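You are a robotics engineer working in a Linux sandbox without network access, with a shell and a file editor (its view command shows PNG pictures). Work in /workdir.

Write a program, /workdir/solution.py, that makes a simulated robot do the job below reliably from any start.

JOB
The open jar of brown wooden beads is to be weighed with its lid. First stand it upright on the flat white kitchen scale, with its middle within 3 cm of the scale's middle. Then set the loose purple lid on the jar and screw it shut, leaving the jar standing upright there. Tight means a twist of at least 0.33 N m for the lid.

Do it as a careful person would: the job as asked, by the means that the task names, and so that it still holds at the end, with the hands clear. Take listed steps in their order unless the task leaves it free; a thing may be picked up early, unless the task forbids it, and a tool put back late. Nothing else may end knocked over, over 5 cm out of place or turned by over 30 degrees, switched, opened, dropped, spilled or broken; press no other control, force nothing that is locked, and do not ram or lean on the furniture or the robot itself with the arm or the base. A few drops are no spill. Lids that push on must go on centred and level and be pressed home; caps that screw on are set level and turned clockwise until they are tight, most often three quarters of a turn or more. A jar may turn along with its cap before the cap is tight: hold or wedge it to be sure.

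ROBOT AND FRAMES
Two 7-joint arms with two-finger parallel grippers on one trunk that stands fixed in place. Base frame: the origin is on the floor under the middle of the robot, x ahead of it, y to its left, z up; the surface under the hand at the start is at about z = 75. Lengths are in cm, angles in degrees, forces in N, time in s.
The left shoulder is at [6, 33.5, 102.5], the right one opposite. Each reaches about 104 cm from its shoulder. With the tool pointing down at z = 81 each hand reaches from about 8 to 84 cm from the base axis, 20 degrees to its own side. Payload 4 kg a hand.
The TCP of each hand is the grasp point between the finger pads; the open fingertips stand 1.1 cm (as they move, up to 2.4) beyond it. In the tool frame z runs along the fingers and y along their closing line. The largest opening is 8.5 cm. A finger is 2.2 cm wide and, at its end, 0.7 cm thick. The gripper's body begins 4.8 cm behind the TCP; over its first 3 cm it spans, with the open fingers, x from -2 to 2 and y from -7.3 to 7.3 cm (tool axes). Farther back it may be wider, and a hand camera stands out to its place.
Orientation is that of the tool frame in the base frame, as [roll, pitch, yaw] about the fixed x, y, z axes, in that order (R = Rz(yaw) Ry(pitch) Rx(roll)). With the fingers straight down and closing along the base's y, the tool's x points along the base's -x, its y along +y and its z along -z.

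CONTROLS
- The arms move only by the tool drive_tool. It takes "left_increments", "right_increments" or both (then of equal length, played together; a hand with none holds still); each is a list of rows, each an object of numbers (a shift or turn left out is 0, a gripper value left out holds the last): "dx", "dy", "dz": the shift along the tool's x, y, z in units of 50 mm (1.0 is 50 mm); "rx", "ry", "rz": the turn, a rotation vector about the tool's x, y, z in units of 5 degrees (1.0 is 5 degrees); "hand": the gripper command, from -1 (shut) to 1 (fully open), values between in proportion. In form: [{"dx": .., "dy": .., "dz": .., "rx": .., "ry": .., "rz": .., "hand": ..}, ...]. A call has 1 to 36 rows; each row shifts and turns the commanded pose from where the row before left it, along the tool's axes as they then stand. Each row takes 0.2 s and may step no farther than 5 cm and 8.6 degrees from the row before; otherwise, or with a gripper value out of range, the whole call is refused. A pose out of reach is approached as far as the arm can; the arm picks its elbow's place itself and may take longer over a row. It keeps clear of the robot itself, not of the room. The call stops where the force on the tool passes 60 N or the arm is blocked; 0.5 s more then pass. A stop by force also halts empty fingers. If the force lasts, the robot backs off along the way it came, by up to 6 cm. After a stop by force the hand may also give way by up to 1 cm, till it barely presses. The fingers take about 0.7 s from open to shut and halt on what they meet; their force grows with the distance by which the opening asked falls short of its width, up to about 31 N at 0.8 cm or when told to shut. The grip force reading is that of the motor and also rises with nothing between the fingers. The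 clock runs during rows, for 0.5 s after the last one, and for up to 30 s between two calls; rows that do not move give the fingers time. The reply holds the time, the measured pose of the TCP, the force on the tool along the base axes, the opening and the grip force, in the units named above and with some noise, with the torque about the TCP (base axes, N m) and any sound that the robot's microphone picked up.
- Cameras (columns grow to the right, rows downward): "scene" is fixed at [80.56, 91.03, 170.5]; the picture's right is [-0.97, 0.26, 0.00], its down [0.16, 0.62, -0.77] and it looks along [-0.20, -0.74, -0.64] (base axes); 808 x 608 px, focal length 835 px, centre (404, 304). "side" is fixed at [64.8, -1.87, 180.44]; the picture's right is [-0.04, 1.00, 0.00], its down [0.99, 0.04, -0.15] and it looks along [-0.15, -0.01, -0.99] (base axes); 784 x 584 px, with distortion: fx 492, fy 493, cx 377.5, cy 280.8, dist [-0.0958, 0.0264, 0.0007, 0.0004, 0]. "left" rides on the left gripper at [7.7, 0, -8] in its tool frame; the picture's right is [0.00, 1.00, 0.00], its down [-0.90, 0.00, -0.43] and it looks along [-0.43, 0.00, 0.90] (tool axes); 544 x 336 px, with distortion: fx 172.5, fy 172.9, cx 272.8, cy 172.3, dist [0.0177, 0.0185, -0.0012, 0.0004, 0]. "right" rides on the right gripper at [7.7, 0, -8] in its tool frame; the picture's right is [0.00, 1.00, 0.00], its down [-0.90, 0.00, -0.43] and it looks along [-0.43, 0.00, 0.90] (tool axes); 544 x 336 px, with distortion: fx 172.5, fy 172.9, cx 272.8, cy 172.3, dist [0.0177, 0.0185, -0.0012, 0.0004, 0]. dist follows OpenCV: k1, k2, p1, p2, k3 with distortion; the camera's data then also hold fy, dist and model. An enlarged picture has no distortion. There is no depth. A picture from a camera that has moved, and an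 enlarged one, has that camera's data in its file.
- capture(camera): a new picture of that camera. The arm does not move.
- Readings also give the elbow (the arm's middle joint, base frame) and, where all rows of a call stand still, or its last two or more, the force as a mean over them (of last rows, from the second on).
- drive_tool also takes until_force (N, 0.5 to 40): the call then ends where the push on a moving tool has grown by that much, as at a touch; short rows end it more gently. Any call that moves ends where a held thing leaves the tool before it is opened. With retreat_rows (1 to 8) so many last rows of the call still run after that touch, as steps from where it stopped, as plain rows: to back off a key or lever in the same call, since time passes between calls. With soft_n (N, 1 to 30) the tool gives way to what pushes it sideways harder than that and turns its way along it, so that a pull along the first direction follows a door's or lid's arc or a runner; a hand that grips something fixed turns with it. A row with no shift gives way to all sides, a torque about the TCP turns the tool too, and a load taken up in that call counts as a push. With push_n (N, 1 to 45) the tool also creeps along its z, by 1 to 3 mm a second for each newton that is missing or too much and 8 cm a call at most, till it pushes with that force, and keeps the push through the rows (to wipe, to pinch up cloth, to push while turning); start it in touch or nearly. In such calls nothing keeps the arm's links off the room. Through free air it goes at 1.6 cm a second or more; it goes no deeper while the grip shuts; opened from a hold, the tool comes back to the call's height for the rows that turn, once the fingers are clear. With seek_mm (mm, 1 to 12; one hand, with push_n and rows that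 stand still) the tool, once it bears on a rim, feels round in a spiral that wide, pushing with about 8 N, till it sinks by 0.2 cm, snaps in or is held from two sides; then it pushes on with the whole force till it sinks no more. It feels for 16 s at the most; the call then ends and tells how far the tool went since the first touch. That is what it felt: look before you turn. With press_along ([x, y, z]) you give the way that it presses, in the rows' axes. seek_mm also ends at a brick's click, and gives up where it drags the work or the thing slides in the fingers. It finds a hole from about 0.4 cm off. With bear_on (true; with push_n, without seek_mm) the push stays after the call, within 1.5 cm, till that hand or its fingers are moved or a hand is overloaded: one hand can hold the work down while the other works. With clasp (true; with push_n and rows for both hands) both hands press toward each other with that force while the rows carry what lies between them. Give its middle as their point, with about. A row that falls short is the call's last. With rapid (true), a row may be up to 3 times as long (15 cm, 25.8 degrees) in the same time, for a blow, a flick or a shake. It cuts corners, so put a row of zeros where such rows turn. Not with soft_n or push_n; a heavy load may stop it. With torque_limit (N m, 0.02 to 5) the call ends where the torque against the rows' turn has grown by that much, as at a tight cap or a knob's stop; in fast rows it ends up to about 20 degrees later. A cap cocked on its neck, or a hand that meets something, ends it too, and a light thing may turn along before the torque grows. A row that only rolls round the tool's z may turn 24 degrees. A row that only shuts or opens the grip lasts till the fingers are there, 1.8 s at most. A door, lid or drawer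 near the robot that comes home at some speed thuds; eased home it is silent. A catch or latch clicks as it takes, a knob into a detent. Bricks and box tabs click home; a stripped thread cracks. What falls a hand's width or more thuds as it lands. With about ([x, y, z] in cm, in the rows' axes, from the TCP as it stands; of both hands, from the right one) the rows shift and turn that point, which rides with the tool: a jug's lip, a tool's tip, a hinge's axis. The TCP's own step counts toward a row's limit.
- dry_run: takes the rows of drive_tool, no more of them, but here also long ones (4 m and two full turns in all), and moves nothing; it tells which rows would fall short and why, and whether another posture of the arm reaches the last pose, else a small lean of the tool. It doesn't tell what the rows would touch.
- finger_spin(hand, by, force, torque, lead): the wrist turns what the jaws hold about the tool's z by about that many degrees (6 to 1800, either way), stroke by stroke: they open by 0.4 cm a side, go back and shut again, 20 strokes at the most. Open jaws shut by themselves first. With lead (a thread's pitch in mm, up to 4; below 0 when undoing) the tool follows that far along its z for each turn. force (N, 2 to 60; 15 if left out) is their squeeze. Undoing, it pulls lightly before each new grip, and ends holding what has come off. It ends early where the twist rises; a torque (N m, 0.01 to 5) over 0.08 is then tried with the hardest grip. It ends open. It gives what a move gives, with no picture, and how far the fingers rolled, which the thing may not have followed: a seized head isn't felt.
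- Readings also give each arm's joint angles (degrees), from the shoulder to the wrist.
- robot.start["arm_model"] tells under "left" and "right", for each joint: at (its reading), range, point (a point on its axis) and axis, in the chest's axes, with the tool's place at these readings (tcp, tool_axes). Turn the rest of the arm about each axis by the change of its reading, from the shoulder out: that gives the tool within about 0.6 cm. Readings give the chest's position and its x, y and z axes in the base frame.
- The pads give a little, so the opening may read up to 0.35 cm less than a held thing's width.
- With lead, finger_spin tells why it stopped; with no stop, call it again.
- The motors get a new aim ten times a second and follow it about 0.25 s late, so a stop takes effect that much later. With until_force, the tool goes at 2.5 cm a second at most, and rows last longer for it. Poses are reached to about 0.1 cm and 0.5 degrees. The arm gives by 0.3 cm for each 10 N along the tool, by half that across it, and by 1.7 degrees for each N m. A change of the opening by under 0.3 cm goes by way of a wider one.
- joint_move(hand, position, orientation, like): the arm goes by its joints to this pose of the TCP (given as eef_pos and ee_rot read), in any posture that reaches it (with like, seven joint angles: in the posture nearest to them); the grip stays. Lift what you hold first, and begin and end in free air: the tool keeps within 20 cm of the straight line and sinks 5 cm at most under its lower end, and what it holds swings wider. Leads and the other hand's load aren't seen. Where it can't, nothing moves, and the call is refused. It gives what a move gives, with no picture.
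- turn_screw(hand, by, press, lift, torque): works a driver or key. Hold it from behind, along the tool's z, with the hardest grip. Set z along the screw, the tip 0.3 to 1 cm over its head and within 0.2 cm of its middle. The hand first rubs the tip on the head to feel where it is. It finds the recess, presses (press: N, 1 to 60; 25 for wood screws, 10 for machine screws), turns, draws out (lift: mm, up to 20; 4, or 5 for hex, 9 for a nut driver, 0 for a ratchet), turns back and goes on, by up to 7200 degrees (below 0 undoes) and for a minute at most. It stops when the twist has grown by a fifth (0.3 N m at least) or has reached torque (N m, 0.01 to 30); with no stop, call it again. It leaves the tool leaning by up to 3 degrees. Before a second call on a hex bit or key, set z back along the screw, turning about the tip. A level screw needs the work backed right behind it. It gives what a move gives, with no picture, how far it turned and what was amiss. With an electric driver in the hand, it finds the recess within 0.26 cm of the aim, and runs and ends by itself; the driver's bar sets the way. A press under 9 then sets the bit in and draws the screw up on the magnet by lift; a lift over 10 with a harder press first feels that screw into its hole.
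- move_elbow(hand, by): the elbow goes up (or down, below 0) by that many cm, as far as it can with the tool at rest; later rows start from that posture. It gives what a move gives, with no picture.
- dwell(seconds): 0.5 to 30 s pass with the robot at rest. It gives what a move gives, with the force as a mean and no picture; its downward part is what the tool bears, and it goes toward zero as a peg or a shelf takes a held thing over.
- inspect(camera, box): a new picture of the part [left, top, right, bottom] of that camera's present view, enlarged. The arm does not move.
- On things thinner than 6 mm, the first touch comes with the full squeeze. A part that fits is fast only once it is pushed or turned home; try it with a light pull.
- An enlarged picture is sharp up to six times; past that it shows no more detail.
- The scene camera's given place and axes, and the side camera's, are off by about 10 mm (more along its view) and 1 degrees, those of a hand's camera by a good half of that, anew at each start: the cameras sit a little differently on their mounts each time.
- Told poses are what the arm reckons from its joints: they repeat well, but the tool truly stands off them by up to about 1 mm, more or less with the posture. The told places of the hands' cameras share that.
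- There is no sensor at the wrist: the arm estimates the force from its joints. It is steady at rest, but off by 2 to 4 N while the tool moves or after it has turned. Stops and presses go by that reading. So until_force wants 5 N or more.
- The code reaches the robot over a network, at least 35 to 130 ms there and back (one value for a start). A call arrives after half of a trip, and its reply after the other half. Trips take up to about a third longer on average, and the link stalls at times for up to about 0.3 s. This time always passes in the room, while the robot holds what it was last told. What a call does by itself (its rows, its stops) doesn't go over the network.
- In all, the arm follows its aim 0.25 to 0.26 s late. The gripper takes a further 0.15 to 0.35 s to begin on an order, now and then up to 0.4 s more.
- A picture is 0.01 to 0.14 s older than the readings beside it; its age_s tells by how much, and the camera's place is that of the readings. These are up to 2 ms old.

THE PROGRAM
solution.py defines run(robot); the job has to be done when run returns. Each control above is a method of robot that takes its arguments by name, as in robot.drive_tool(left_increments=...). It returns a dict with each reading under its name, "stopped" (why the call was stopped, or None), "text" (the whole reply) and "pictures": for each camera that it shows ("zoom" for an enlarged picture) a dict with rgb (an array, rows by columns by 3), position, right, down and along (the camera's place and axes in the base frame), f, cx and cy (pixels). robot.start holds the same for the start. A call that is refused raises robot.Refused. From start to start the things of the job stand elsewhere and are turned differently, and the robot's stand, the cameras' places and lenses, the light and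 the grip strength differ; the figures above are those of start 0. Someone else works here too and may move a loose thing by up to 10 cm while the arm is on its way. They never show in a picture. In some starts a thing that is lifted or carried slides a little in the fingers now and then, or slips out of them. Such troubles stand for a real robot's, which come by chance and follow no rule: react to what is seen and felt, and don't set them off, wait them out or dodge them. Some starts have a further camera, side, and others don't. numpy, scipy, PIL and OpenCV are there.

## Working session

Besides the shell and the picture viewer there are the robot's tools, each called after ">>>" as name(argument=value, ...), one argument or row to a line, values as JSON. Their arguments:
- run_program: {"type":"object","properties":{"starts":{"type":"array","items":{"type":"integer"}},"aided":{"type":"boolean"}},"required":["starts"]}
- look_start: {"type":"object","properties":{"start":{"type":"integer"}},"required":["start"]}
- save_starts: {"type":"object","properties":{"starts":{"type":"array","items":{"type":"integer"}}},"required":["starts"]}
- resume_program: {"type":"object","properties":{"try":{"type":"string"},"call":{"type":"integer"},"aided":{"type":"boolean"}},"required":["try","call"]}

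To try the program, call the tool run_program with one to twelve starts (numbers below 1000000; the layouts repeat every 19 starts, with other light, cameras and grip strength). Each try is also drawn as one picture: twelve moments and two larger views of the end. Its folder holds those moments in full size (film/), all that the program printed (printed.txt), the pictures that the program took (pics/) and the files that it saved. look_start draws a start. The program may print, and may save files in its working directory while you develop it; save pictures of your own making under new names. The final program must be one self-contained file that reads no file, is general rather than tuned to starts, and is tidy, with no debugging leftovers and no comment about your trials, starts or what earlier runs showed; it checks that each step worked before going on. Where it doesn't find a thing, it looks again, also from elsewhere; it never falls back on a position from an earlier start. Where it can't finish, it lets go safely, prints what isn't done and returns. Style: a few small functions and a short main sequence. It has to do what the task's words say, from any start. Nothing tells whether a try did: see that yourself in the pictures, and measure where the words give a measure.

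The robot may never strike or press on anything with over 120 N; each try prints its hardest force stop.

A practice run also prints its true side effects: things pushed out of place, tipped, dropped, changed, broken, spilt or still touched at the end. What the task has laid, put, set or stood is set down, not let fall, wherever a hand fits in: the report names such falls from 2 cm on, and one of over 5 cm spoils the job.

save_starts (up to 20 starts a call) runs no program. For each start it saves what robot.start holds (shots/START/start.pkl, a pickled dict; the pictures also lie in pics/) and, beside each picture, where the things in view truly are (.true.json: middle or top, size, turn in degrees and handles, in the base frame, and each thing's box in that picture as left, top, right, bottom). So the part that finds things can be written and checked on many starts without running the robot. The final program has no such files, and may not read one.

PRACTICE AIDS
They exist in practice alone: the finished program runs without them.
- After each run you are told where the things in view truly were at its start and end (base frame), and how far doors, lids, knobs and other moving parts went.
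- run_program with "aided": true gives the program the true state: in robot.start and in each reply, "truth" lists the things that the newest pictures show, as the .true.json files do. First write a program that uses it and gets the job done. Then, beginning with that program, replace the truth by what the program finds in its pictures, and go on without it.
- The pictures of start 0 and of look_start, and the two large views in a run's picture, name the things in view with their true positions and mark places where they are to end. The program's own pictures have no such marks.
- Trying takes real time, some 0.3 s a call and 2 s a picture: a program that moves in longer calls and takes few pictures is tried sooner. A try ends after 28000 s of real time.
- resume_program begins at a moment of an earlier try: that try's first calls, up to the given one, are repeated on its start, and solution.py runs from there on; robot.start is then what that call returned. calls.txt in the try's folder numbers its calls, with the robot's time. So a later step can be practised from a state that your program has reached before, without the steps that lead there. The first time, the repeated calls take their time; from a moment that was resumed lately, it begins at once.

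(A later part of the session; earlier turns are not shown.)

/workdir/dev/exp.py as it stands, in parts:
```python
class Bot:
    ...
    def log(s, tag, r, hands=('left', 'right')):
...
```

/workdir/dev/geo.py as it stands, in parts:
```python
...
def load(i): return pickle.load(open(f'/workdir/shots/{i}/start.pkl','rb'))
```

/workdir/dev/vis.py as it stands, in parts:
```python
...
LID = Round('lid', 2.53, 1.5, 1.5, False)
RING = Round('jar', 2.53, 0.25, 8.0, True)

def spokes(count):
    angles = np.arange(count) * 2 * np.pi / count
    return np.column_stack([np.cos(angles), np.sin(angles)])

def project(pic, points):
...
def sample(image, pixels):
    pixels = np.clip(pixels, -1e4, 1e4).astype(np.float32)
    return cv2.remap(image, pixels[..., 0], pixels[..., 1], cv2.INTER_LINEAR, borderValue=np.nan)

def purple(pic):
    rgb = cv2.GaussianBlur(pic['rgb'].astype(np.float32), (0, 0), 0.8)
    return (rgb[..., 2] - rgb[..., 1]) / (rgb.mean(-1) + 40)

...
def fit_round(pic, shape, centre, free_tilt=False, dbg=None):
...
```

```bash
cd /workdir; sed -i "s/RING = Round('jar', 2.53, 0.25, 8.0, True)/RING = Round('jar', 2.53, 0.12, 7.87, True)/" dev/vis.py; cat >> dev/vis.py <<'E'

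TABLE_Z = 75.0
CELL = 0.25
BENCH = np.array([[15.0, -70.0], [110.0, 50.0]])
SCALE_HALF, SCALE_THICK = np.array([11.0, 8.5]), 1.8

def plan_view(pic, image, height, area):
    xs, ys = (np.arange(lo, hi, CELL) for lo, hi in area.T)
    grid = np.stack(np.meshgrid(xs, ys, [height], indexing='ij'), -1)[:, :, 0]
    return grid, sample(image, project(pic, grid))

def shifted(plan, offset):
    move = np.float32([[1, 0, -offset[1] / CELL], [0, 1, -offset[0] / CELL]])
    return cv2.warpAffine(plan, move, plan.shape[::-1], borderValue=np.nan)

def spot_round(pic, shape, height, area, count=3):
    grid, plan = plan_view(pic, purple(pic), height - shape.thick / 2, area)
    contrast = []
    for way in spokes(16):
        if shape.hollow:
            band = np.maximum.reduce([shifted(plan, way * r) for r in (2.15, 2.4, 2.65)])
            contrast.append(band - np.maximum(shifted(plan, way * 1.3), shifted(plan, way * 3.5)))
        else:
            contrast.append(np.minimum(plan, shifted(plan, way * 1.7)) - shifted(plan, way * 4.0))
    score = np.sort(np.nan_to_num(contrast), axis=0)[2:9].mean(0)
    found = []
    for _ in range(count):
        best = np.unravel_index(score.argmax(), score.shape)
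        found.append((np.array([*grid[best][:2], height]), score[best]))
        score[np.linalg.norm(grid - grid[best], axis=-1) < 4] = -1
    return found

def spot_scale(pic, area, dbg=None):
    rgb = cv2.GaussianBlur(pic['rgb'].astype(np.float32), (0, 0), 0.7)
    grid, plan = plan_view(pic, np.log(rgb[..., 2] + 20), TABLE_Z + SCALE_THICK, area)
    best = (-1, None, None)
    for yaw in np.arange(0, 180, 3):
        turn = Rot.from_euler('z', yaw, degrees=True).as_matrix()[:2, :2]
        sides = []
        for axis in (0, 1):
            for sign in (-1, 1):
                normal, tangent = sign * turn[:, axis], turn[:, 1 - axis]
                step = np.clip(np.nan_to_num(shifted(plan, -0.6 * normal) - shifted(plan, 0.6 * normal)), -0.15, 0.15)
                sides.append(np.mean([shifted(step, normal * SCALE_HALF[axis] + tangent * t * (SCALE_HALF[1 - axis] - 2)) for t in np.linspace(-1, 1, 7)], 0))
        sides = np.nan_to_num(sides) / 0.15
        score = 0.75 * sides.mean(0) + 0.25 * sides.min(0)
        score = cv2.GaussianBlur(score, (0, 0), 1.5)
        at = np.unravel_index(score.argmax(), score.shape)
        if score[at] > best[0]: best = (score[at], grid[at], yaw)
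    return best
E
cat > dev/t6.py <<'E'
import sys,glob,pickle,time,json; sys.path.insert(0,'dev')
from vis import *
what=sys.argv[1]
for i in range(int(sys.argv[2]),int(sys.argv[3])):
    s=pickle.load(open(f'shots/{i}/start.pkl','rb')); T={}
    for f in glob.glob(f'shots/{i}/pics/*.true.json'):
        for t in json.load(open(f))['things']: T[t['name']]=t
    out=[]; t0=time.time()
    for c in ('left','right','scene','side'):
        if c not in s['pictures']: continue
        p=s['pictures'][c]
        if what=='round':
            for sh,n in ((LID,'lid'),(RING,'bead jar')):
                f=spot_round(p,sh,75+sh.top,BENCH)
                e=[np.linalg.norm(a[:2]-T[n]['centre'][:2]) for a,_ in f]
                good=[sc for (a,sc),d in zip(f,e) if d<4]; bad=[sc for (a,sc),d in zip(f,e) if d>=4]
                out.append('%s%3d/%3d%s'%(n[0].upper(),100*max(good+[0]),100*max(bad+[0]),' ' if e[0]<4 else '*'))
            out.append('|')
        else:
            sc,P,yaw=spot_scale(p,BENCH); e=np.linalg.norm(P[:2]-T['kitchen scale']['centre'][:2])
            out.append('%s %.2f e%4.1f%s|'%(c[:2],sc,e,' ' if e<3.5 else '*'))
    print('%2d'%i,*out,'%.1fs'%(time.time()-t0))
E
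python3 dev/t6.py round 0 39; python3 dev/t6.py scale 0 39
```

```text
 0 L 50/ 48  B 20/  9  | L 50/ 40  B 18/  0  | L 50/ 65* B 25/  9  | L 52/ 47  B 20/ 13  | 0.6s
 1 L 48/ 23  B 14/  5  | L 38/ 48* B 13/  1  | L 50/ 45  B 34/  0  | L 49/ 36  B 18/  8  | 0.6s
 2 L 48/ 28  B 16/ 10  | L 31/ 43* B 15/  3  | L 53/ 13  B 21/  0  | L 50/ 52* B 21/  1  | 0.6s
 3 L 51/ 20  B 14/ 10  | L 27/ 23  B 19/  4  | L 54/ 59* B 29/  1  | L 51/ 59* B 28/  7  | 0.6s
 4 L 46/ 45  B 17/  6  | L 47/ 44  B 15/  1  | L 54/ 55* B 15/  5  | L 52/ 51  B 19/  7  | 0.6s
 5 L 46/ 46  B  9/  7  | L 39/ 45* B  9/  1  | L 16/ 44* B 13/  1  | L 52/ 56* B 20/  5  | 0.6s
 6 L 46/ 50* B 20/ 11  | L 26/ 37* B 20/  3  | L 51/  6  B 27/  1  | L 49/ 55* B 23/  5  | 0.6s
 7 L 45/ 54* B 18/  0  | L 47/ 47  B 12/  5  | L 51/ 52* B 29/  1  | L 50/ 32  B 18/  3  | 0.6s
 8 L 47/ 51* B 17/ 10  | L 27/ 28* B 19/  3  | L 53/ 14  B 19/  7  | L 51/ 53* B 21/  6  | 0.6s
 9 L 39/ 51* B 15/ 10  | L 45/ 49* B 13/  1  | L 42/ 51* B 20/  0  | L 50/ 55* B 18/  5  | 0.6s
10 L 50/ 51* B 12/  9  | L 28/ 42* B 18/  3  | L 49/ 60* B 16/  4  | L 52/ 58* B 25/  0  | 0.7s
11 L 48/ 59* B 24/  6  | L 42/ 50* B 15/  2  | L 37/ 51* B 33/  0  | L 47/ 40  B 17/  5  | 0.6s
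12 L 47/ 49* B 23/  8  | L 48/ 48* B 18/  2  | L 43/ 55* B 28/  1  | L 53/ 58* B 23/  0  | 0.6s
13 L 45/ 55* B 19/  9  | L 44/ 45* B 15/  3  | L 47/ 33  B 27/  5  | L 47/ 53* B 24/  3  | 0.6s
14 L 43/ 49* B 12/ 10  | L 43/ 47* B 17/  0  | L 35/ 48* B 27/  1  | L 50/ 42  B 20/  5  | 0.6s
15 L 50/ 46  B 16/ 10  | L 38/ 45* B 14/  1  | L 47/ 52* B 34/  0  | L 52/ 56* B 23/  1  | 0.6s
16 L 51/ 45  B 18/  5  | L 38/ 46* B 15/  3  | L 50/ 57* B 20/ 10  | L 51/ 57* B 22/  1  | 0.6s
17 L 46/ 51* B 20/  6  | L 36/ 44* B 13/  1  | L 49/ 24  B  0/ 11* | L 51/ 58* B 25/  2  | 0.6s
18 L 44/ 54* B 17/  0  | L 48/ 49* B 11/  0  | L 42/ 58* B 15/  1  | L 52/ 65* B 26/  0  | 0.7s
19 L 51/ 46  B 28/  1  | L 50/ 40  B 14/  0  | L 18/ 35* B  0/ 19* | L 51/ 48  B 19/ 12  | 0.7s
20 L 51/ 47  B 15/  7  | L 34/ 38* B  9/  1  | L 14/ 43* B 24/  1  | L 52/ 51  B 27/  6  | 0.7s
21 L 48/ 50* B 16/  9  | L 54/ 50  B 16/  1  | L 53/ 61* B 24/  1  | L 50/ 36  B 20/  6  | 0.7s
22 L 49/ 18  B 13/  2  | L 22/ 30* B 15/  1  | L 47/ 27  B 17/  6  | L 51/ 37  B 16/  7  | 0.6s
23 L 49/ 47  B 19/ 10  | L 45/ 44  B 16/  2  | L 48/ 42  B 17/  9  | L 51/ 57* B 19/  7  | 0.6s
24 L 47/ 50* B 11/  9  | L 29/ 45* B  7/  1  | L 15/ 39* B 14/  1  | L 51/ 47  B 22/  7  | 0.6s
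25 L 45/ 49* B 22/  9  | L 45/ 49* B 20/  5  | L  0/ 59* B  0/ 29* | L 52/ 46  B 22/  0  | 0.6s
26 L 47/ 51* B 14/  0  | L 35/ 43* B 15/  2  | L 41/ 49* B 25/  0  | L 51/ 60* B 26/  1  | 0.6s
27 L 46/ 45  B 14/  0  | L  0/ 28* B 15/  2  | L 52/ 63* B  0/ 15* | L 51/ 57* B 20/  7  | 0.6s
28 L 40/ 54* B 24/  1  | L 45/ 51* B 26/  3  | L 48/ 60* B 17/  2  | L 51/ 55* B 19/  7  | 0.6s
29 L 47/ 27  B 15/ 10  | L 28/ 47* B 12/  1  | L 53/ 60* B 29/  1  | L 48/ 29  B 19/ 11  | 0.6s
30 L 49/ 53* B  0/  8* | L  0/ 27* B 25/  4  | L 49/ 49* B 28/  0  | L 52/ 57* B 20/  8  | 0.6s
31 L 44/ 64* B  0/  1* | L 27/ 47* B 19/  2  | L 50/ 55* B 20/  5  | L 50/ 28  B 21/ 10  | 0.6s
32 L 44/ 50* B 20/ 10  | L 33/ 48* B 24/  2  | L 53/ 61* B 29/  0  | L 50/ 61* B 21/  5  | 0.6s
33 L 49/ 52* B 14/  7  | L 35/ 46* B 15/  1  | L 48/ 48* B 27/  0  | L 52/ 49  B 29/  7  | 0.6s
34 L 43/ 48* B  9/  4  | L 36/ 46* B  9/  2  | L 49/ 58* B 16/  7  | L 50/ 55* B 19/  7  | 0.6s
35 L 47/ 29  B 19/  8  | L 38/ 42* B 12/  2  | L 51/ 33  B 22/  6  | L 49/ 52* B 24/ 10  | 0.6s
36 L 50/ 40  B 15/ 12  | L 37/ 43* B  9/  2  | L 49/ 48  B 30/  0  | L 52/ 44  B 19/ 10  | 0.6s
37 L 48/ 48  B 15/ 12  | L 47/ 46  B 11/  2  | L 53/ 59* B 25/  0  | L 49/ 59* B 24/  0  | 0.6s
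38 L 43/ 46* B 19/  9  | L 49/ 45  B 19/  0  | L 48/ 22  B 26/  3  | L 51/ 44  B 19/  9  | 0.6s
 0 le 0.94 e 0.2 | ri 0.58 e30.8*| sc 0.67 e 0.8 | si 0.89 e 0.7 | 5.2s
 1 le 0.95 e 0.6 | ri 0.52 e 0.2 | sc 0.90 e 0.7 | si 0.87 e 0.7 | 5.4s
 2 le 0.91 e 0.2 | ri 0.65 e 1.6 | sc 0.73 e 1.2 | si 0.86 e 0.4 | 5.4s
 3 le 0.91 e 0.0 | ri 0.92 e 0.8 | sc 0.87 e 1.7 | si 0.84 e 0.6 | 5.0s
 4 le 0.77 e 0.8 | ri 0.42 e35.8*| sc 0.42 e 2.5 | si 0.81 e 0.4 | 5.2s
 5 le 0.91 e 0.9 | ri 0.40 e61.1*| sc 0.85 e 0.8 | si 0.90 e 1.2 | 5.2s
 6 le 0.92 e 0.3 | ri 0.89 e 0.7 | sc 0.45 e 1.1 | si 0.84 e 0.4 | 5.1s
 7 le 0.91 e 0.8 | ri 0.60 e 1.0 | sc 0.41 e 2.8 | si 0.69 e 0.5 | 5.0s
 8 le 0.93 e 0.2 | ri 0.88 e 0.6 | sc 0.81 e 0.2 | si 0.90 e 1.1 | 5.1s
 9 le 0.90 e 0.8 | ri 0.42 e35.6*| sc 0.79 e 2.2 | si 0.85 e 0.4 | 5.2s
10 le 0.90 e 1.3 | ri 0.70 e 1.0 | sc 0.77 e 1.7 | si 0.88 e 0.6 | 5.1s
11 le 0.89 e 0.2 | ri 0.56 e 1.8 | sc 0.83 e 3.3 | si 0.61 e 1.2 | 5.0s
12 le 0.95 e 0.9 | ri 0.54 e 1.0 | sc 0.79 e 3.0 | si 0.87 e 0.6 | 5.4s
13 le 0.95 e 0.6 | ri 0.49 e31.8*| sc 0.75 e 2.1 | si 0.79 e 1.0 | 5.3s
14 le 0.95 e 0.2 | ri 0.38 e36.6*| sc 0.86 e 1.5 | si 0.88 e 1.6 | 5.7s
15 le 0.82 e 1.0 | ri 0.60 e 0.9 | sc 0.90 e 0.6 | si 0.87 e 1.3 | 5.0s
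16 le 0.77 e 1.0 | ri 0.68 e 0.8 | sc 0.79 e 1.8 | si 0.86 e 1.7 | 5.3s
17 le 0.91 e 0.2 | ri 0.71 e 0.9 | sc 0.43 e26.9*| si 0.76 e 1.8 | 5.0s
18 le 0.91 e 1.0 | ri 0.47 e 0.7 | sc 0.89 e 1.8 | si 0.87 e 0.7 | 5.2s
19 le 0.82 e 0.6 | ri 0.52 e24.6*| sc 0.78 e 4.2*| si 0.89 e 1.8 | 5.3s
20 le 0.94 e 0.4 | ri 0.46 e 7.0*| sc 0.89 e 0.6 | si 0.85 e 0.4 | 5.4s
21 le 0.92 e 0.4 | ri 0.64 e 2.1 | sc 0.86 e 1.3 | si 0.86 e 0.2 | 5.5s
22 le 0.93 e 0.9 | ri 0.82 e 0.7 | sc 0.68 e 0.2 | si 0.83 e 0.7 | 5.6s
23 le 0.94 e 1.3 | ri 0.83 e 1.8 | sc 0.82 e 2.4 | si 0.90 e 0.5 | 5.2s
24 le 0.92 e 0.0 | ri 0.43 e15.1*| sc 0.87 e 2.0 | si 0.83 e 0.6 | 5.2s
25 le 0.77 e 1.3 | ri 0.67 e 0.3 | sc 0.86 e 3.6*| si 0.86 e 1.7 | 5.7s
26 le 0.96 e 1.1 | ri 0.70 e 1.3 | sc 0.90 e 2.0 | si 0.87 e 0.6 | 5.0s
27 le 0.97 e 1.5 | ri 0.59 e 0.8 | sc 0.56 e 3.1 | si 0.89 e 0.6 | 5.1s
28 le 0.89 e 0.8 | ri 0.43 e29.8*| sc 0.64 e 1.2 | si 0.88 e 1.6 | 5.0s
29 le 0.92 e 0.7 | ri 0.56 e 2.7 | sc 0.80 e 0.9 | si 0.88 e 1.3 | 5.4s
30 le 0.74 e 1.2 | ri 0.47 e19.2*| sc 0.89 e 3.3 | si 0.91 e 0.6 | 5.4s
31 le 0.91 e 0.6 | ri 0.77 e 1.8 | sc 0.70 e 0.6 | si 0.88 e 1.1 | 5.2s
32 le 0.87 e 1.0 | ri 0.41 e12.0*| sc 0.89 e 1.8 | si 0.90 e 1.4 | 5.6s
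33 le 0.89 e 1.1 | ri 0.41 e26.9*| sc 0.88 e 2.0 | si 0.85 e 0.9 | 6.7s
34 le 0.96 e 1.3 | ri 0.79 e 1.6 | sc 0.71 e 1.5 | si 0.82 e 0.8 | 5.9s
35 le 0.77 e 1.2 | ri 0.41 e21.3*| sc 0.53 e 0.9 | si 0.89 e 1.0 | 5.6s
36 le 0.95 e 0.4 | ri 0.51 e60.1*| sc 0.86 e 1.5 | si 0.86 e 0.6 | 5.4s
37 le 0.68 e 2.0 | ri 0.46 e34.9*| sc 0.87 e 0.8 | si 0.87 e 0.8 | 5.6s
38 le 0.61 e 1.5 | ri 0.47 e18.1*| sc 0.61 e 2.5 | si 0.86 e 1.4 | 6.6s
```

```bash
cd /workdir; cat > dev/t7.py <<'E'
import sys,glob,pickle,time,json; sys.path.insert(0,'dev')
from vis import *
G={};B={}
for i in range(39):
    s=pickle.load(open(f'shots/{i}/start.pkl','rb')); T={}
    for f in glob.glob(f'shots/{i}/pics/*.true.json'):
        for t in json.load(open(f))['things']: T[t['name']]=t
    for c,p in s['pictures'].items():
        for sh,n in ((LID,'lid'),(RING,'bead jar')):
            for a,sc in spot_round(p,sh,75+sh.top,BENCH,4):
                if sc<0.04: continue
                pl,q=fit_round(p,sh,a); rng=np.linalg.norm(a-p['position'])
                dz=np.linalg.norm(pl[:3]-p['position'])/rng-1
                good=np.linalg.norm(a[:2]-T[n]['centre'][:2])<4
                (G if good else B).setdefault((n,c),[]).append((round(float(q),2),round(float(dz),2),i))
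for k in G:
    print(k); print('  good',sorted(G[k])[:6],'dz',np.percentile([g[1] for g in G[k]],[0,50,100])); print('  bad',sorted(B.get(k,[]))[::-1][:7])
E
python3 dev/t7.py
```

```text
('lid', 'scene')
  good [(0.78, 0.05, 20), (0.87, 0.01, 24), (0.96, 0.02, 6), (0.98, 0.03, 5), (0.99, 0.01, 18), (1.0, -0.01, 2)] dz [-0.01  0.02  0.07]
  bad [(1.0, 1.21, 30), (1.0, 0.02, 25), (0.98, 1.23, 12), (0.94, 0.11, 32), (0.92, 1.43, 14), (0.89, 0.17, 5), (0.88, 0.68, 17)]
('bead jar', 'scene')
  good [(0.77, -0.05, 18), (0.94, -0.05, 5), (0.98, -0.11, 32), (0.99, -0.01, 20), (1.0, -0.09, 2), (1.0, -0.09, 31)] dz [-0.11 -0.04  0.02]
  bad [(1.0, -0.04, 27), (1.0, -0.08, 19), (1.0, -0.1, 25), (0.78, -0.08, 16), (0.74, 0.22, 13), (0.73, 0.19, 17), (0.72, 0.19, 34)]
('lid', 'right')
  good [(0.93, 0.08, 26), (1.0, 0.03, 8), (1.0, 0.03, 33), (1.0, 0.03, 38), (1.0, 0.04, 1), (1.0, 0.04, 11)] dz [0.03 0.07 0.13]
  bad [(1.0, 0.92, 27), (1.0, 0.87, 3), (1.0, 0.82, 9), (1.0, 0.79, 26), (1.0, 0.74, 33), (1.0, 0.69, 8), (1.0, 0.68, 32)]
('bead jar', 'right')
  good [(0.8, -0.05, 26), (0.82, -0.0, 5), (0.99, -0.09, 24), (1.0, -0.13, 36), (1.0, -0.11, 9), (1.0, -0.11, 34)] dz [-0.13 -0.08  0.  ]
  bad [(1.0, -0.14, 3), (0.96, 0.0, 7), (0.93, 0.01, 25), (0.71, -0.08, 30)]
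('lid', 'left')
  good [(1.0, -0.01, 31), (1.0, 0.0, 7), (1.0, 0.0, 28), (1.0, 0.01, 6), (1.0, 0.02, 8), (1.0, 0.02, 14)] dz [-0.01  0.05  0.1 ]
  bad [(1.0, 0.75, 13), (1.0, 0.7, 6), (1.0, 0.69, 8), (1.0, 0.68, 10), (1.0, 0.6, 28), (1.0, 0.3, 28), (1.0, 0.15, 33)]
('bead jar', 'left')
  good [(1.0, -0.11, 10), (1.0, -0.11, 37), (1.0, -0.09, 14), (1.0, -0.08, 1), (1.0, -0.08, 9), (1.0, -0.08, 34)] dz [-0.11 -0.05 -0.01]
  bad [(1.0, 0.1, 16), (1.0, -0.05, 10), (1.0, -0.06, 23), (0.99, 0.11, 29), (0.99, 0.02, 3), (0.99, 0.0, 33), (0.99, -0.01, 13)]
('lid', 'side')
  good [(1.0, -0.01, 20), (1.0, -0.01, 33), (1.0, 0.0, 13), (1.0, 0.0, 21), (1.0, 0.0, 29), (1.0, 0.01, 0)] dz [-0.01  0.02  0.05]
  bad [(1.0, 0.1, 38), (1.0, 0.1, 22), (1.0, 0.08, 25), (1.0, 0.08, 21), (1.0, 0.08, 14), (1.0, 0.08, 11), (1.0, 0.08, 7)]
('bead jar', 'side')
  good [(0.98, -0.06, 33), (0.98, -0.05, 15), (1.0, -0.09, 0), (1.0, -0.09, 12), (1.0, -0.09, 19), (1.0, -0.08, 14)] dz [-0.09 -0.06 -0.04]
  bad [(0.67, 0.16, 11), (0.63, 0.14, 22), (0.63, 0.07, 19), (0.62, 0.15, 36), (0.62, 0.14, 1), (0.62, 0.07, 31), (0.61, 0.11, 29)]
```

```bash
cd /workdir; ls; ls dev runs; cat dev/base.py; cat dev/exp.py; cat dev/vis.py
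```

```text
dev
pics
runs
shots
solution.py
start0
tab.py
dev:
base.py
coll.py
exp.py
geo.py
kin.py
mont.py
t1.py
t2.py
t3.py
t4.py
t5.py
t6.py
t7.py
vis.py

runs:
002_start0
003_start0
004_start0
005_start0
006_start0
007_start0
import numpy as np, cv2, pickle
from scipy.spatial.transform import Rotation as Rot

UP = np.array([0.0, 0.0, 1.0])

def heading(deg):
    return np.array([np.cos(np.radians(deg)), np.sin(np.radians(deg)), 0.0])

def hand_axes(azimuth, lean):
    """Tool axes with the fingers toward azimuth, lean degrees off straight down, camera uppermost."""
    z = heading(azimuth) * np.sin(np.radians(lean)) - UP * np.cos(np.radians(lean))
    y = heading(azimuth - 90)
    return np.column_stack([np.cross(y, z), y, z])

def pose(r, h):
    return np.array(r[h + '_eef_pos'], float), Rot.from_euler('xyz', r[h + '_ee_rot'], degrees=True).as_matrix()

def rows_to(p0, R0, p1, R1, step=4.0, turn=8.0):
    rv = Rot.from_matrix(R0.T @ R1).as_rotvec()
    n = max(1, int(np.ceil(max(np.linalg.norm(p1 - p0) / step, np.degrees(np.linalg.norm(rv)) / turn))))
    rows = []
    for i in range(n):
        R = R0 @ Rot.from_rotvec(rv * i / n).as_matrix()
        d = R.T @ (p1 - p0) / n / 5
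        r = np.degrees(rv) / n / 5
        rows.append(dict(zip(('dx', 'dy', 'dz', 'rx', 'ry', 'rz'), map(float, [*d, *r]))))
    return rows

def euler(R):
    return [float(a) for a in Rot.from_matrix(R).as_euler('xyz', degrees=True)]

class Bot:
    def __init__(s, robot):
        s.robot = robot; s.r = robot.start; s.n = 0
    def log(s, tag, r, hands=('left', 'right')):
        if 'left_eef_pos' in r: s.r = r
        print('==', tag, 't', r.get('clock'), 'STOP' if r['stopped'] else '', r['stopped'] or '')
        for h in hands:
            p, R = pose(r, h)
            az = np.degrees(np.arctan2(R[1, 1], R[0, 1])) + 90; lean = np.degrees(np.arccos(-R[2, 2]))
            print('   ', h[0], r[h + '_eef_pos'], 'az %.1f lean %.1f' % (az, lean), 'F', r.get(h + '_mean force', r[h + '_contact_force']), 'T', r[h + '_ft_torque'], 'w', r[h + '_gripper_width'], r[h + '_grasp_force'], 'q', [round(a) for a in r[h + '_joint angles']])
        for line in r['text'].split('\n'):
            if not line.startswith(('left', 'right', 'chest', 'clock')): print('    |', line)
        return r
    def go(s, h, p, R=None, step=4.0, turn=8.0, tag='go', **kw):
        p0, R0 = pose(s.r, h)
        rows = rows_to(p0, R0, np.array(p, float), R0 if R is None else R, step, turn)
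        return s.log(tag, s.robot.drive_tool(**{h + '_increments': rows}, **kw), (h,))
    def grip(s, h, w, tag='grip'):
        return s.log(tag, s.robot.drive_tool(**{h + '_increments': [{'hand': min(1, w / 8.5 * 2 - 1)}]}))
    def jm(s, h, p, R, like):
        return s.log('jm', s.robot.joint_move(hand=h, position=[float(a) for a in p], orientation=euler(R), like=like), (h,))
    def snap(s, h, P, half=4.5, tag=''):
        p, R = pose(s.r, h)
        c = R.T @ (np.array(P) - p) - [7.7, 0, -8]
        z = c @ [-.43, 0, .903]; u = 272.8 + 172.5 * c[1] / z; v = 172.3 + 172.5 * (c @ [-.903, 0, -.43]) / z
        b = max(28, 172.5 * half / z)
        r = s.robot.inspect(camera=h, box=[int(max(0, u - b)), int(max(0, v - b)), int(min(544, u + b)), int(min(336, v + b))])
        s.n += 1
        pickle.dump(dict(pic=r['pictures']['zoom'], r={k: v for k, v in s.r.items() if k not in ('pictures',)}, hand=h, truth=r.get('truth'), P=P), open('snap_%02d_%s_%s.pkl' % (s.n, h, tag), 'wb'))
        s.truth(r)
    def truth(s, r):
        for t in r.get('truth') or []:
            if t['name'] in ('bead jar', 'lid'): print('    truth', {k: v for k, v in t.items() if k not in ('size', 'box')})

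def thing(r, n):
    return np.array([t for t in r['truth'] if t['name'] == n][0]['centre'], float)

def turn_rows(R, deg, n, sink=0.0):
    a = R.T @ UP
    r = a * deg / n / 5; d = -a * sink / n / 5
    return [dict(zip(('dx', 'dy', 'dz', 'rx', 'ry', 'rz'), map(float, [*d, *r]))) for _ in range(n)]

def azim(R): return np.degrees(np.arctan2(R[1, 1], R[0, 1])) + 90
import numpy as np, cv2
from collections import namedtuple
from scipy.optimize import least_squares
from scipy.spatial.transform import Rotation as Rot
UP = np.array([0.0, 0.0, 1.0])
Round = namedtuple('Round', 'name radius thick top hollow')
LID = Round('lid', 2.53, 1.5, 1.5, False)
RING = Round('jar', 2.53, 0.12, 7.87, True)

def spokes(count):
    angles = np.arange(count) * 2 * np.pi / count
    return np.column_stack([np.cos(angles), np.sin(angles)])

def project(pic, points):
    offset = np.asarray(points) - pic['position']
    depth = np.maximum(offset @ pic['along'], 1e-3)
    x, y = offset @ pic['right'] / depth, offset @ pic['down'] / depth
    k1, k2 = pic.get('dist', (0, 0))[:2]
    r2 = np.minimum(x * x + y * y, 4.0)
    gain = 1 + k1 * r2 + k2 * r2 * r2
    return np.stack([pic['cx'] + pic['f'] * x * gain, pic['cy'] + pic.get('fy', pic['f']) * y * gain], -1)

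def sample(image, pixels):
    pixels = np.clip(pixels, -1e4, 1e4).astype(np.float32)
    return cv2.remap(image, pixels[..., 0], pixels[..., 1], cv2.INTER_LINEAR, borderValue=np.nan)

def purple(pic):
    rgb = cv2.GaussianBlur(pic['rgb'].astype(np.float32), (0, 0), 0.8)
    return (rgb[..., 2] - rgb[..., 1]) / (rgb.mean(-1) + 40)

NORMALS = spokes(90)
CIRCLE = np.column_stack([spokes(120), np.zeros(120)])

def silhouette(pic, shape, place):
    rim = CIRCLE * shape.radius
    body = Rot.from_rotvec([*place[3:], 0]).apply(np.vstack([rim, rim - shape.thick * UP]))
    pixels = project(pic, place[:3] + body)
    return pixels[np.argmax(NORMALS @ pixels.T, axis=1)]

def fit_round(pic, shape, centre, free_tilt=False, dbg=None):
    tint = purple(pic)
    place = np.array([*centre, 0.0, 0.0])
    scale = pic['f'] / ((centre - pic['position']) @ pic['along'])
    for reach in (0.7, 0.35, 0.2, 0.2):
        steps = np.arange(-reach * scale - 2, reach * scale + 2, 0.5)
        outline = silhouette(pic, shape, place)
        profile = sample(tint, outline[:, None] + steps[:, None] * NORMALS[:, None])
        fall = np.nan_to_num(profile[:, :-6] - profile[:, 6:])
        near_peak = np.abs(np.arange(fall.shape[1]) - fall.argmax(1)[:, None]) <= 4
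        weight = np.maximum(fall, 0) ** 2 * near_peak + 1e-12
        edge = (outline * NORMALS).sum(1) + weight @ steps[3:-3] / weight.sum(1)
        clear = fall.max(1) > 0.04
        def misfit(p):
            return ((silhouette(pic, shape, p) * NORMALS).sum(1) - edge) / scale
        place = least_squares(lambda p: np.r_[misfit(p) * clear, p[3:] * (0.05 if free_tilt else 50)], place, loss='cauchy', f_scale=reach / 8, diff_step=None).x
    if dbg is not None: dbg.update(mis=misfit(place), clear=clear, pts=silhouette(pic, shape, place) - misfit(place)[:, None] * scale * NORMALS, fall=fall.max(1))
    return place, np.mean(clear & (np.abs(misfit(place)) < 0.03 + 0.7 / scale))

TABLE_Z = 75.0
CELL = 0.25
BENCH = np.array([[15.0, -70.0], [110.0, 50.0]])
SCALE_HALF, SCALE_THICK = np.array([11.0, 8.5]), 1.8

def plan_view(pic, image, height, area):
    xs, ys = (np.arange(lo, hi, CELL) for lo, hi in area.T)
    grid = np.stack(np.meshgrid(xs, ys, [height], indexing='ij'), -1)[:, :, 0]
    return grid, sample(image, project(pic, grid))

def shifted(plan, offset):
    move = np.float32([[1, 0, -offset[1] / CELL], [0, 1, -offset[0] / CELL]])
    return cv2.warpAffine(plan, move, plan.shape[::-1], borderValue=np.nan)

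def spot_round(pic, shape, height, area, count=3):
    grid, plan = plan_view(pic, purple(pic), height - shape.thick / 2, area)
    contrast = []
    for way in spokes(16):
        if shape.hollow:
            band = np.maximum.reduce([shifted(plan, way * r) for r in (2.15, 2.4, 2.65)])
            contrast.append(band - np.maximum(shifted(plan, way * 1.3), shifted(plan, way * 3.5)))
        else:
            contrast.append(np.minimum(plan, shifted(plan, way * 1.7)) - shifted(plan, way * 4.0))
    score = np.sort(np.nan_to_num(contrast), axis=0)[2:9].mean(0)
    found = []
    for _ in range(count):
        best = np.unravel_index(score.argmax(), score.shape)
        found.append((np.array([*grid[best][:2], height]), score[best]))
        score[np.linalg.norm(grid - grid[best], axis=-1) < 4] = -1
    return found

def spot_scale(pic, area, dbg=None):
    rgb = cv2.GaussianBlur(pic['rgb'].astype(np.float32), (0, 0), 0.7)
    grid, plan = plan_view(pic, np.log(rgb[..., 2] + 20), TABLE_Z + SCALE_THICK, area)
    best = (-1, None, None)
    for yaw in np.arange(0, 180, 3):
        turn = Rot.from_euler('z', yaw, degrees=True).as_matrix()[:2, :2]
        sides = []
        for axis in (0, 1):
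            for sign in (-1, 1):
                normal, tangent = sign * turn[:, axis], turn[:, 1 - axis]
                step = np.clip(np.nan_to_num(shifted(plan, -0.6 * normal) - shifted(plan, 0.6 * normal)), -0.15, 0.15)
                sides.append(np.mean([shifted(step, normal * SCALE_HALF[axis] + tangent * t * (SCALE_HALF[1 - axis] - 2)) for t in np.linspace(-1, 1, 7)], 0))
        sides = np.nan_to_num(sides) / 0.15
        score = 0.75 * sides.mean(0) + 0.25 * sides.min(0)
        score = cv2.GaussianBlur(score, (0, 0), 1.5)
        at = np.unravel_index(score.argmax(), score.shape)
        if score[at] > best[0]: best = (score[at], grid[at], yaw)
    return best
```

```bash
cd /workdir; cat solution.py | sed -n '100,260p'; cat dev/kin.py; cat dev/coll.py; cat dev/mont.py
```

```text
import sys; sys.path.insert(0,'/workdir/dev')
from base import *
from scipy.optimize import least_squares
S=pickle.load(open('/workdir/shots/0/start.pkl','rb'))
def fk(h,q,S=S):
    m=S['arm_model'][h]; R=np.eye(3); t=np.array(S['chest position']); pts=[]
    for a,p,ax,qq in zip(m['at'],m['point'],m['axis'],q):
        p=np.array(p); pts.append(R@p+t)
        Q=Rot.from_rotvec(np.array(ax)*np.radians(qq-a)).as_matrix()
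        t=t+R@(p-Q@p); R=R@Q
    return R@m['tcp']+t, R@np.array(m['tool_axes']).T, np.array(pts)
def ik(h,p,R,q0,w=0.01):
    lim=np.array(S['arm_model'][h]['range'])
    def f(q):
        a,B,pts=fk(h,q)
        return np.r_[a-p,Rot.from_matrix(R.T@B).as_rotvec()*30,w*q[2]*.1]
    r=least_squares(f,np.clip(q0,lim[:,0]+1,lim[:,1]-1),bounds=(lim[:,0],lim[:,1]))
    return r.x,np.linalg.norm(r.fun[:6]),fk(h,r.x)[2]
if __name__=='__main__':
    np.set_printoptions(precision=0,suppress=True,linewidth=150)
    print(fk('right',[2.4, 37.0, -2.3, 108.8, -114.1, 72.9, 150.0])[0])
    for xy in [(33,-10),(36,-5),(43,-5),(41,-28),(50,-34),(55,-38),(60,-21),(63,-4),(63,10),(73,6),(83,6),(83,16)]:
        for az in (50,65,80,95):
          for back,z in ((0,80),(9,88)):
            R=hand_axes(az,80); p=np.array([*xy,z])-(.8+back)*R[:,2]
            q,e,pts=ik('right',p,R,[10,40,0,100,60,-70,-30])
            print(xy,az,back,q,'%.1f'%e,'w%.0f'%np.linalg.norm(pts[5]-pts[1]),end=' | ' if not back else '\n')
    for xy in [(48,0),(58,10),(63,10),(73,6),(81,6),(82,16)]:
        for az in (-20,-45,-70):
            R=hand_axes(az,35); p=np.array([*xy,87 if xy[0]>60 else 77])
            q,e,pts=ik('left',p,R,[0,30,0,90,0,30,-30])
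            print('L',xy,az,q,'%.1f'%e,'w%.0f'%np.linalg.norm(pts[5]-pts[1]))
import sys; sys.path.insert(0,'/workdir/dev')
from base import *
from scipy.spatial import cKDTree
def boxpts(c,ax,h,s=0.45):
    g=[np.linspace(-a,a,max(2,int(2*a/s)+1)) for a in h]
    P=np.stack(np.meshgrid(*g,indexing='ij'),-1).reshape(-1,3)
    P=P[(np.abs(np.abs(P)-h)<1e-6).any(1)]
    return np.array(c)+P@np.array(ax)
def box(x,y,z): return boxpts([np.mean(x),np.mean(y),np.mean(z)],np.eye(3),np.array([np.ptp(x),np.ptp(y),np.ptp(z)])/2)
def link(a,b,r,hx):
    a=np.array([0,*a]);b=np.array([0,*b]);d=b-a;L=np.linalg.norm(d);d/=L
    return boxpts((a+b)/2,[[1,0,0],np.cross(d,[1,0,0]),d],np.array([hx,r,L/2+r*0.8]))
def tip(w): return 1.1+np.sqrt(5.715**2-(3.76-(8.54-w)/2)**2)-4.3
def hand(w):
    t=tip(w); P={}
    f=[box((-1.1,1.1),(w/2,w/2+.75),(t-3.75,t)),box((-.8,.8),(w/2+.7,w/2+1.4),(t-4.5,t-.6)),
       link((w/2+.9,t-4.6),(w/2+2.7,t-5.3),.6,1.5),link((w/2+2.7,t-5.3),(6.35,-8.3),.6,1.35),link((w/2+.9,t-4.6),(1.3,-8.1),.6,1.95),link((3,-8.4),(6.3,-8.3),.6,.6)]
    f=np.vstack(f); P['fing']=np.vstack([f,f*[1,-1,1]])
    P['base']=np.vstack([box((-2,2),(-2.5,2.5),(-10,-4.8)),box((-2,2),(-4.3,4.3),(-10.3,-7))])
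    a=np.linspace(0,6.28,50); 
    P['cyl']=np.array([[r*np.cos(u),r*np.sin(u),z] for z,r in [(-10,2.5),(-10,3.2)]+[(z,3.9 if z>-27 else 4.7) for z in np.arange(-10.3,-35,-.6)] for u in a])
    P['conn']=box((-5.6,-3),(-1.5,1.5),(-12.6,-8.2))
    P['cam']=np.vstack([boxpts((8.4,0,-10.0),[[.9,0,.43],[0,1,0],[-.43,0,.9]],np.array([1.25,1.35,1.5])),boxpts((5.6,0,-11.9),[[.9,0,.43],[0,1,0],[-.43,0,.9]],np.array([2,.6,.5]))])
    P['vis']=box((3.5,8),(-4.7,4.7),(-17,-13.9))
    return P
def place(H,p,R): return {k:p+v@R.T for k,v in H.items()}
def clearance(A,B):
    names=sum([[k]*len(v) for k,v in A.items()],[]); T=cKDTree(np.vstack(list(A.values())))
    best=(99,)
    for k,v in B.items():
        d,i=T.query(v,distance_upper_bound=6); j=d.argmin()
        if d[j]<best[0]: best=(round(d[j],1),names[i[j]],k)
    return best
if __name__=='__main__':
    HR=hand(5.9); HL=hand(7.0)
    for leanR,h,off in [(85,5.7,.8),(80,5.0,.8),(75,4.5,.8),(87,5.9,1.0)]:
        RR=hand_axes(65,leanR); A=place(HR,np.array([0,0,h])-off*RR[:,2],RR)
        print('right',leanR,h,{k:round(v[:,2].min(),1) for k,v in A.items()})
        for lean in (25,35,45,55):
            out=[]
            for az in (25,10,-5,-20,-35,-50,-65):
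                R=hand_axes(az,lean); corner=np.array([0,0,8.3])-.3*heading(az)
                p=corner-R@np.array([-1.1,0,2.1])
                out.append('%d:%s'%(az,'/'.join(map(str,clearance(A,place(HL,p,R))))))
            print('  lean',lean,' '.join(out))
import sys,glob
from PIL import Image
d=sys.argv[1]; sl=eval('slice(%s)'%sys.argv[2]) if len(sys.argv)>2 else slice(None)
f=[n for n in sorted(glob.glob(d+'/pics/*.png')) if '000_' not in n and ('zoom' in n or len(sys.argv)>3)][sl]
print([n.split('/')[-1] for n in f])
c=3; W=Image.new('RGB',(544*c,336*((len(f)+c-1)//c)))
for i,n in enumerate(f):
    im=Image.open(n); im.thumbnail((544,336)); W.paste(im,((i%c)*544,(i//c)*336))
W.save('/workdir/pics/v.png')
```

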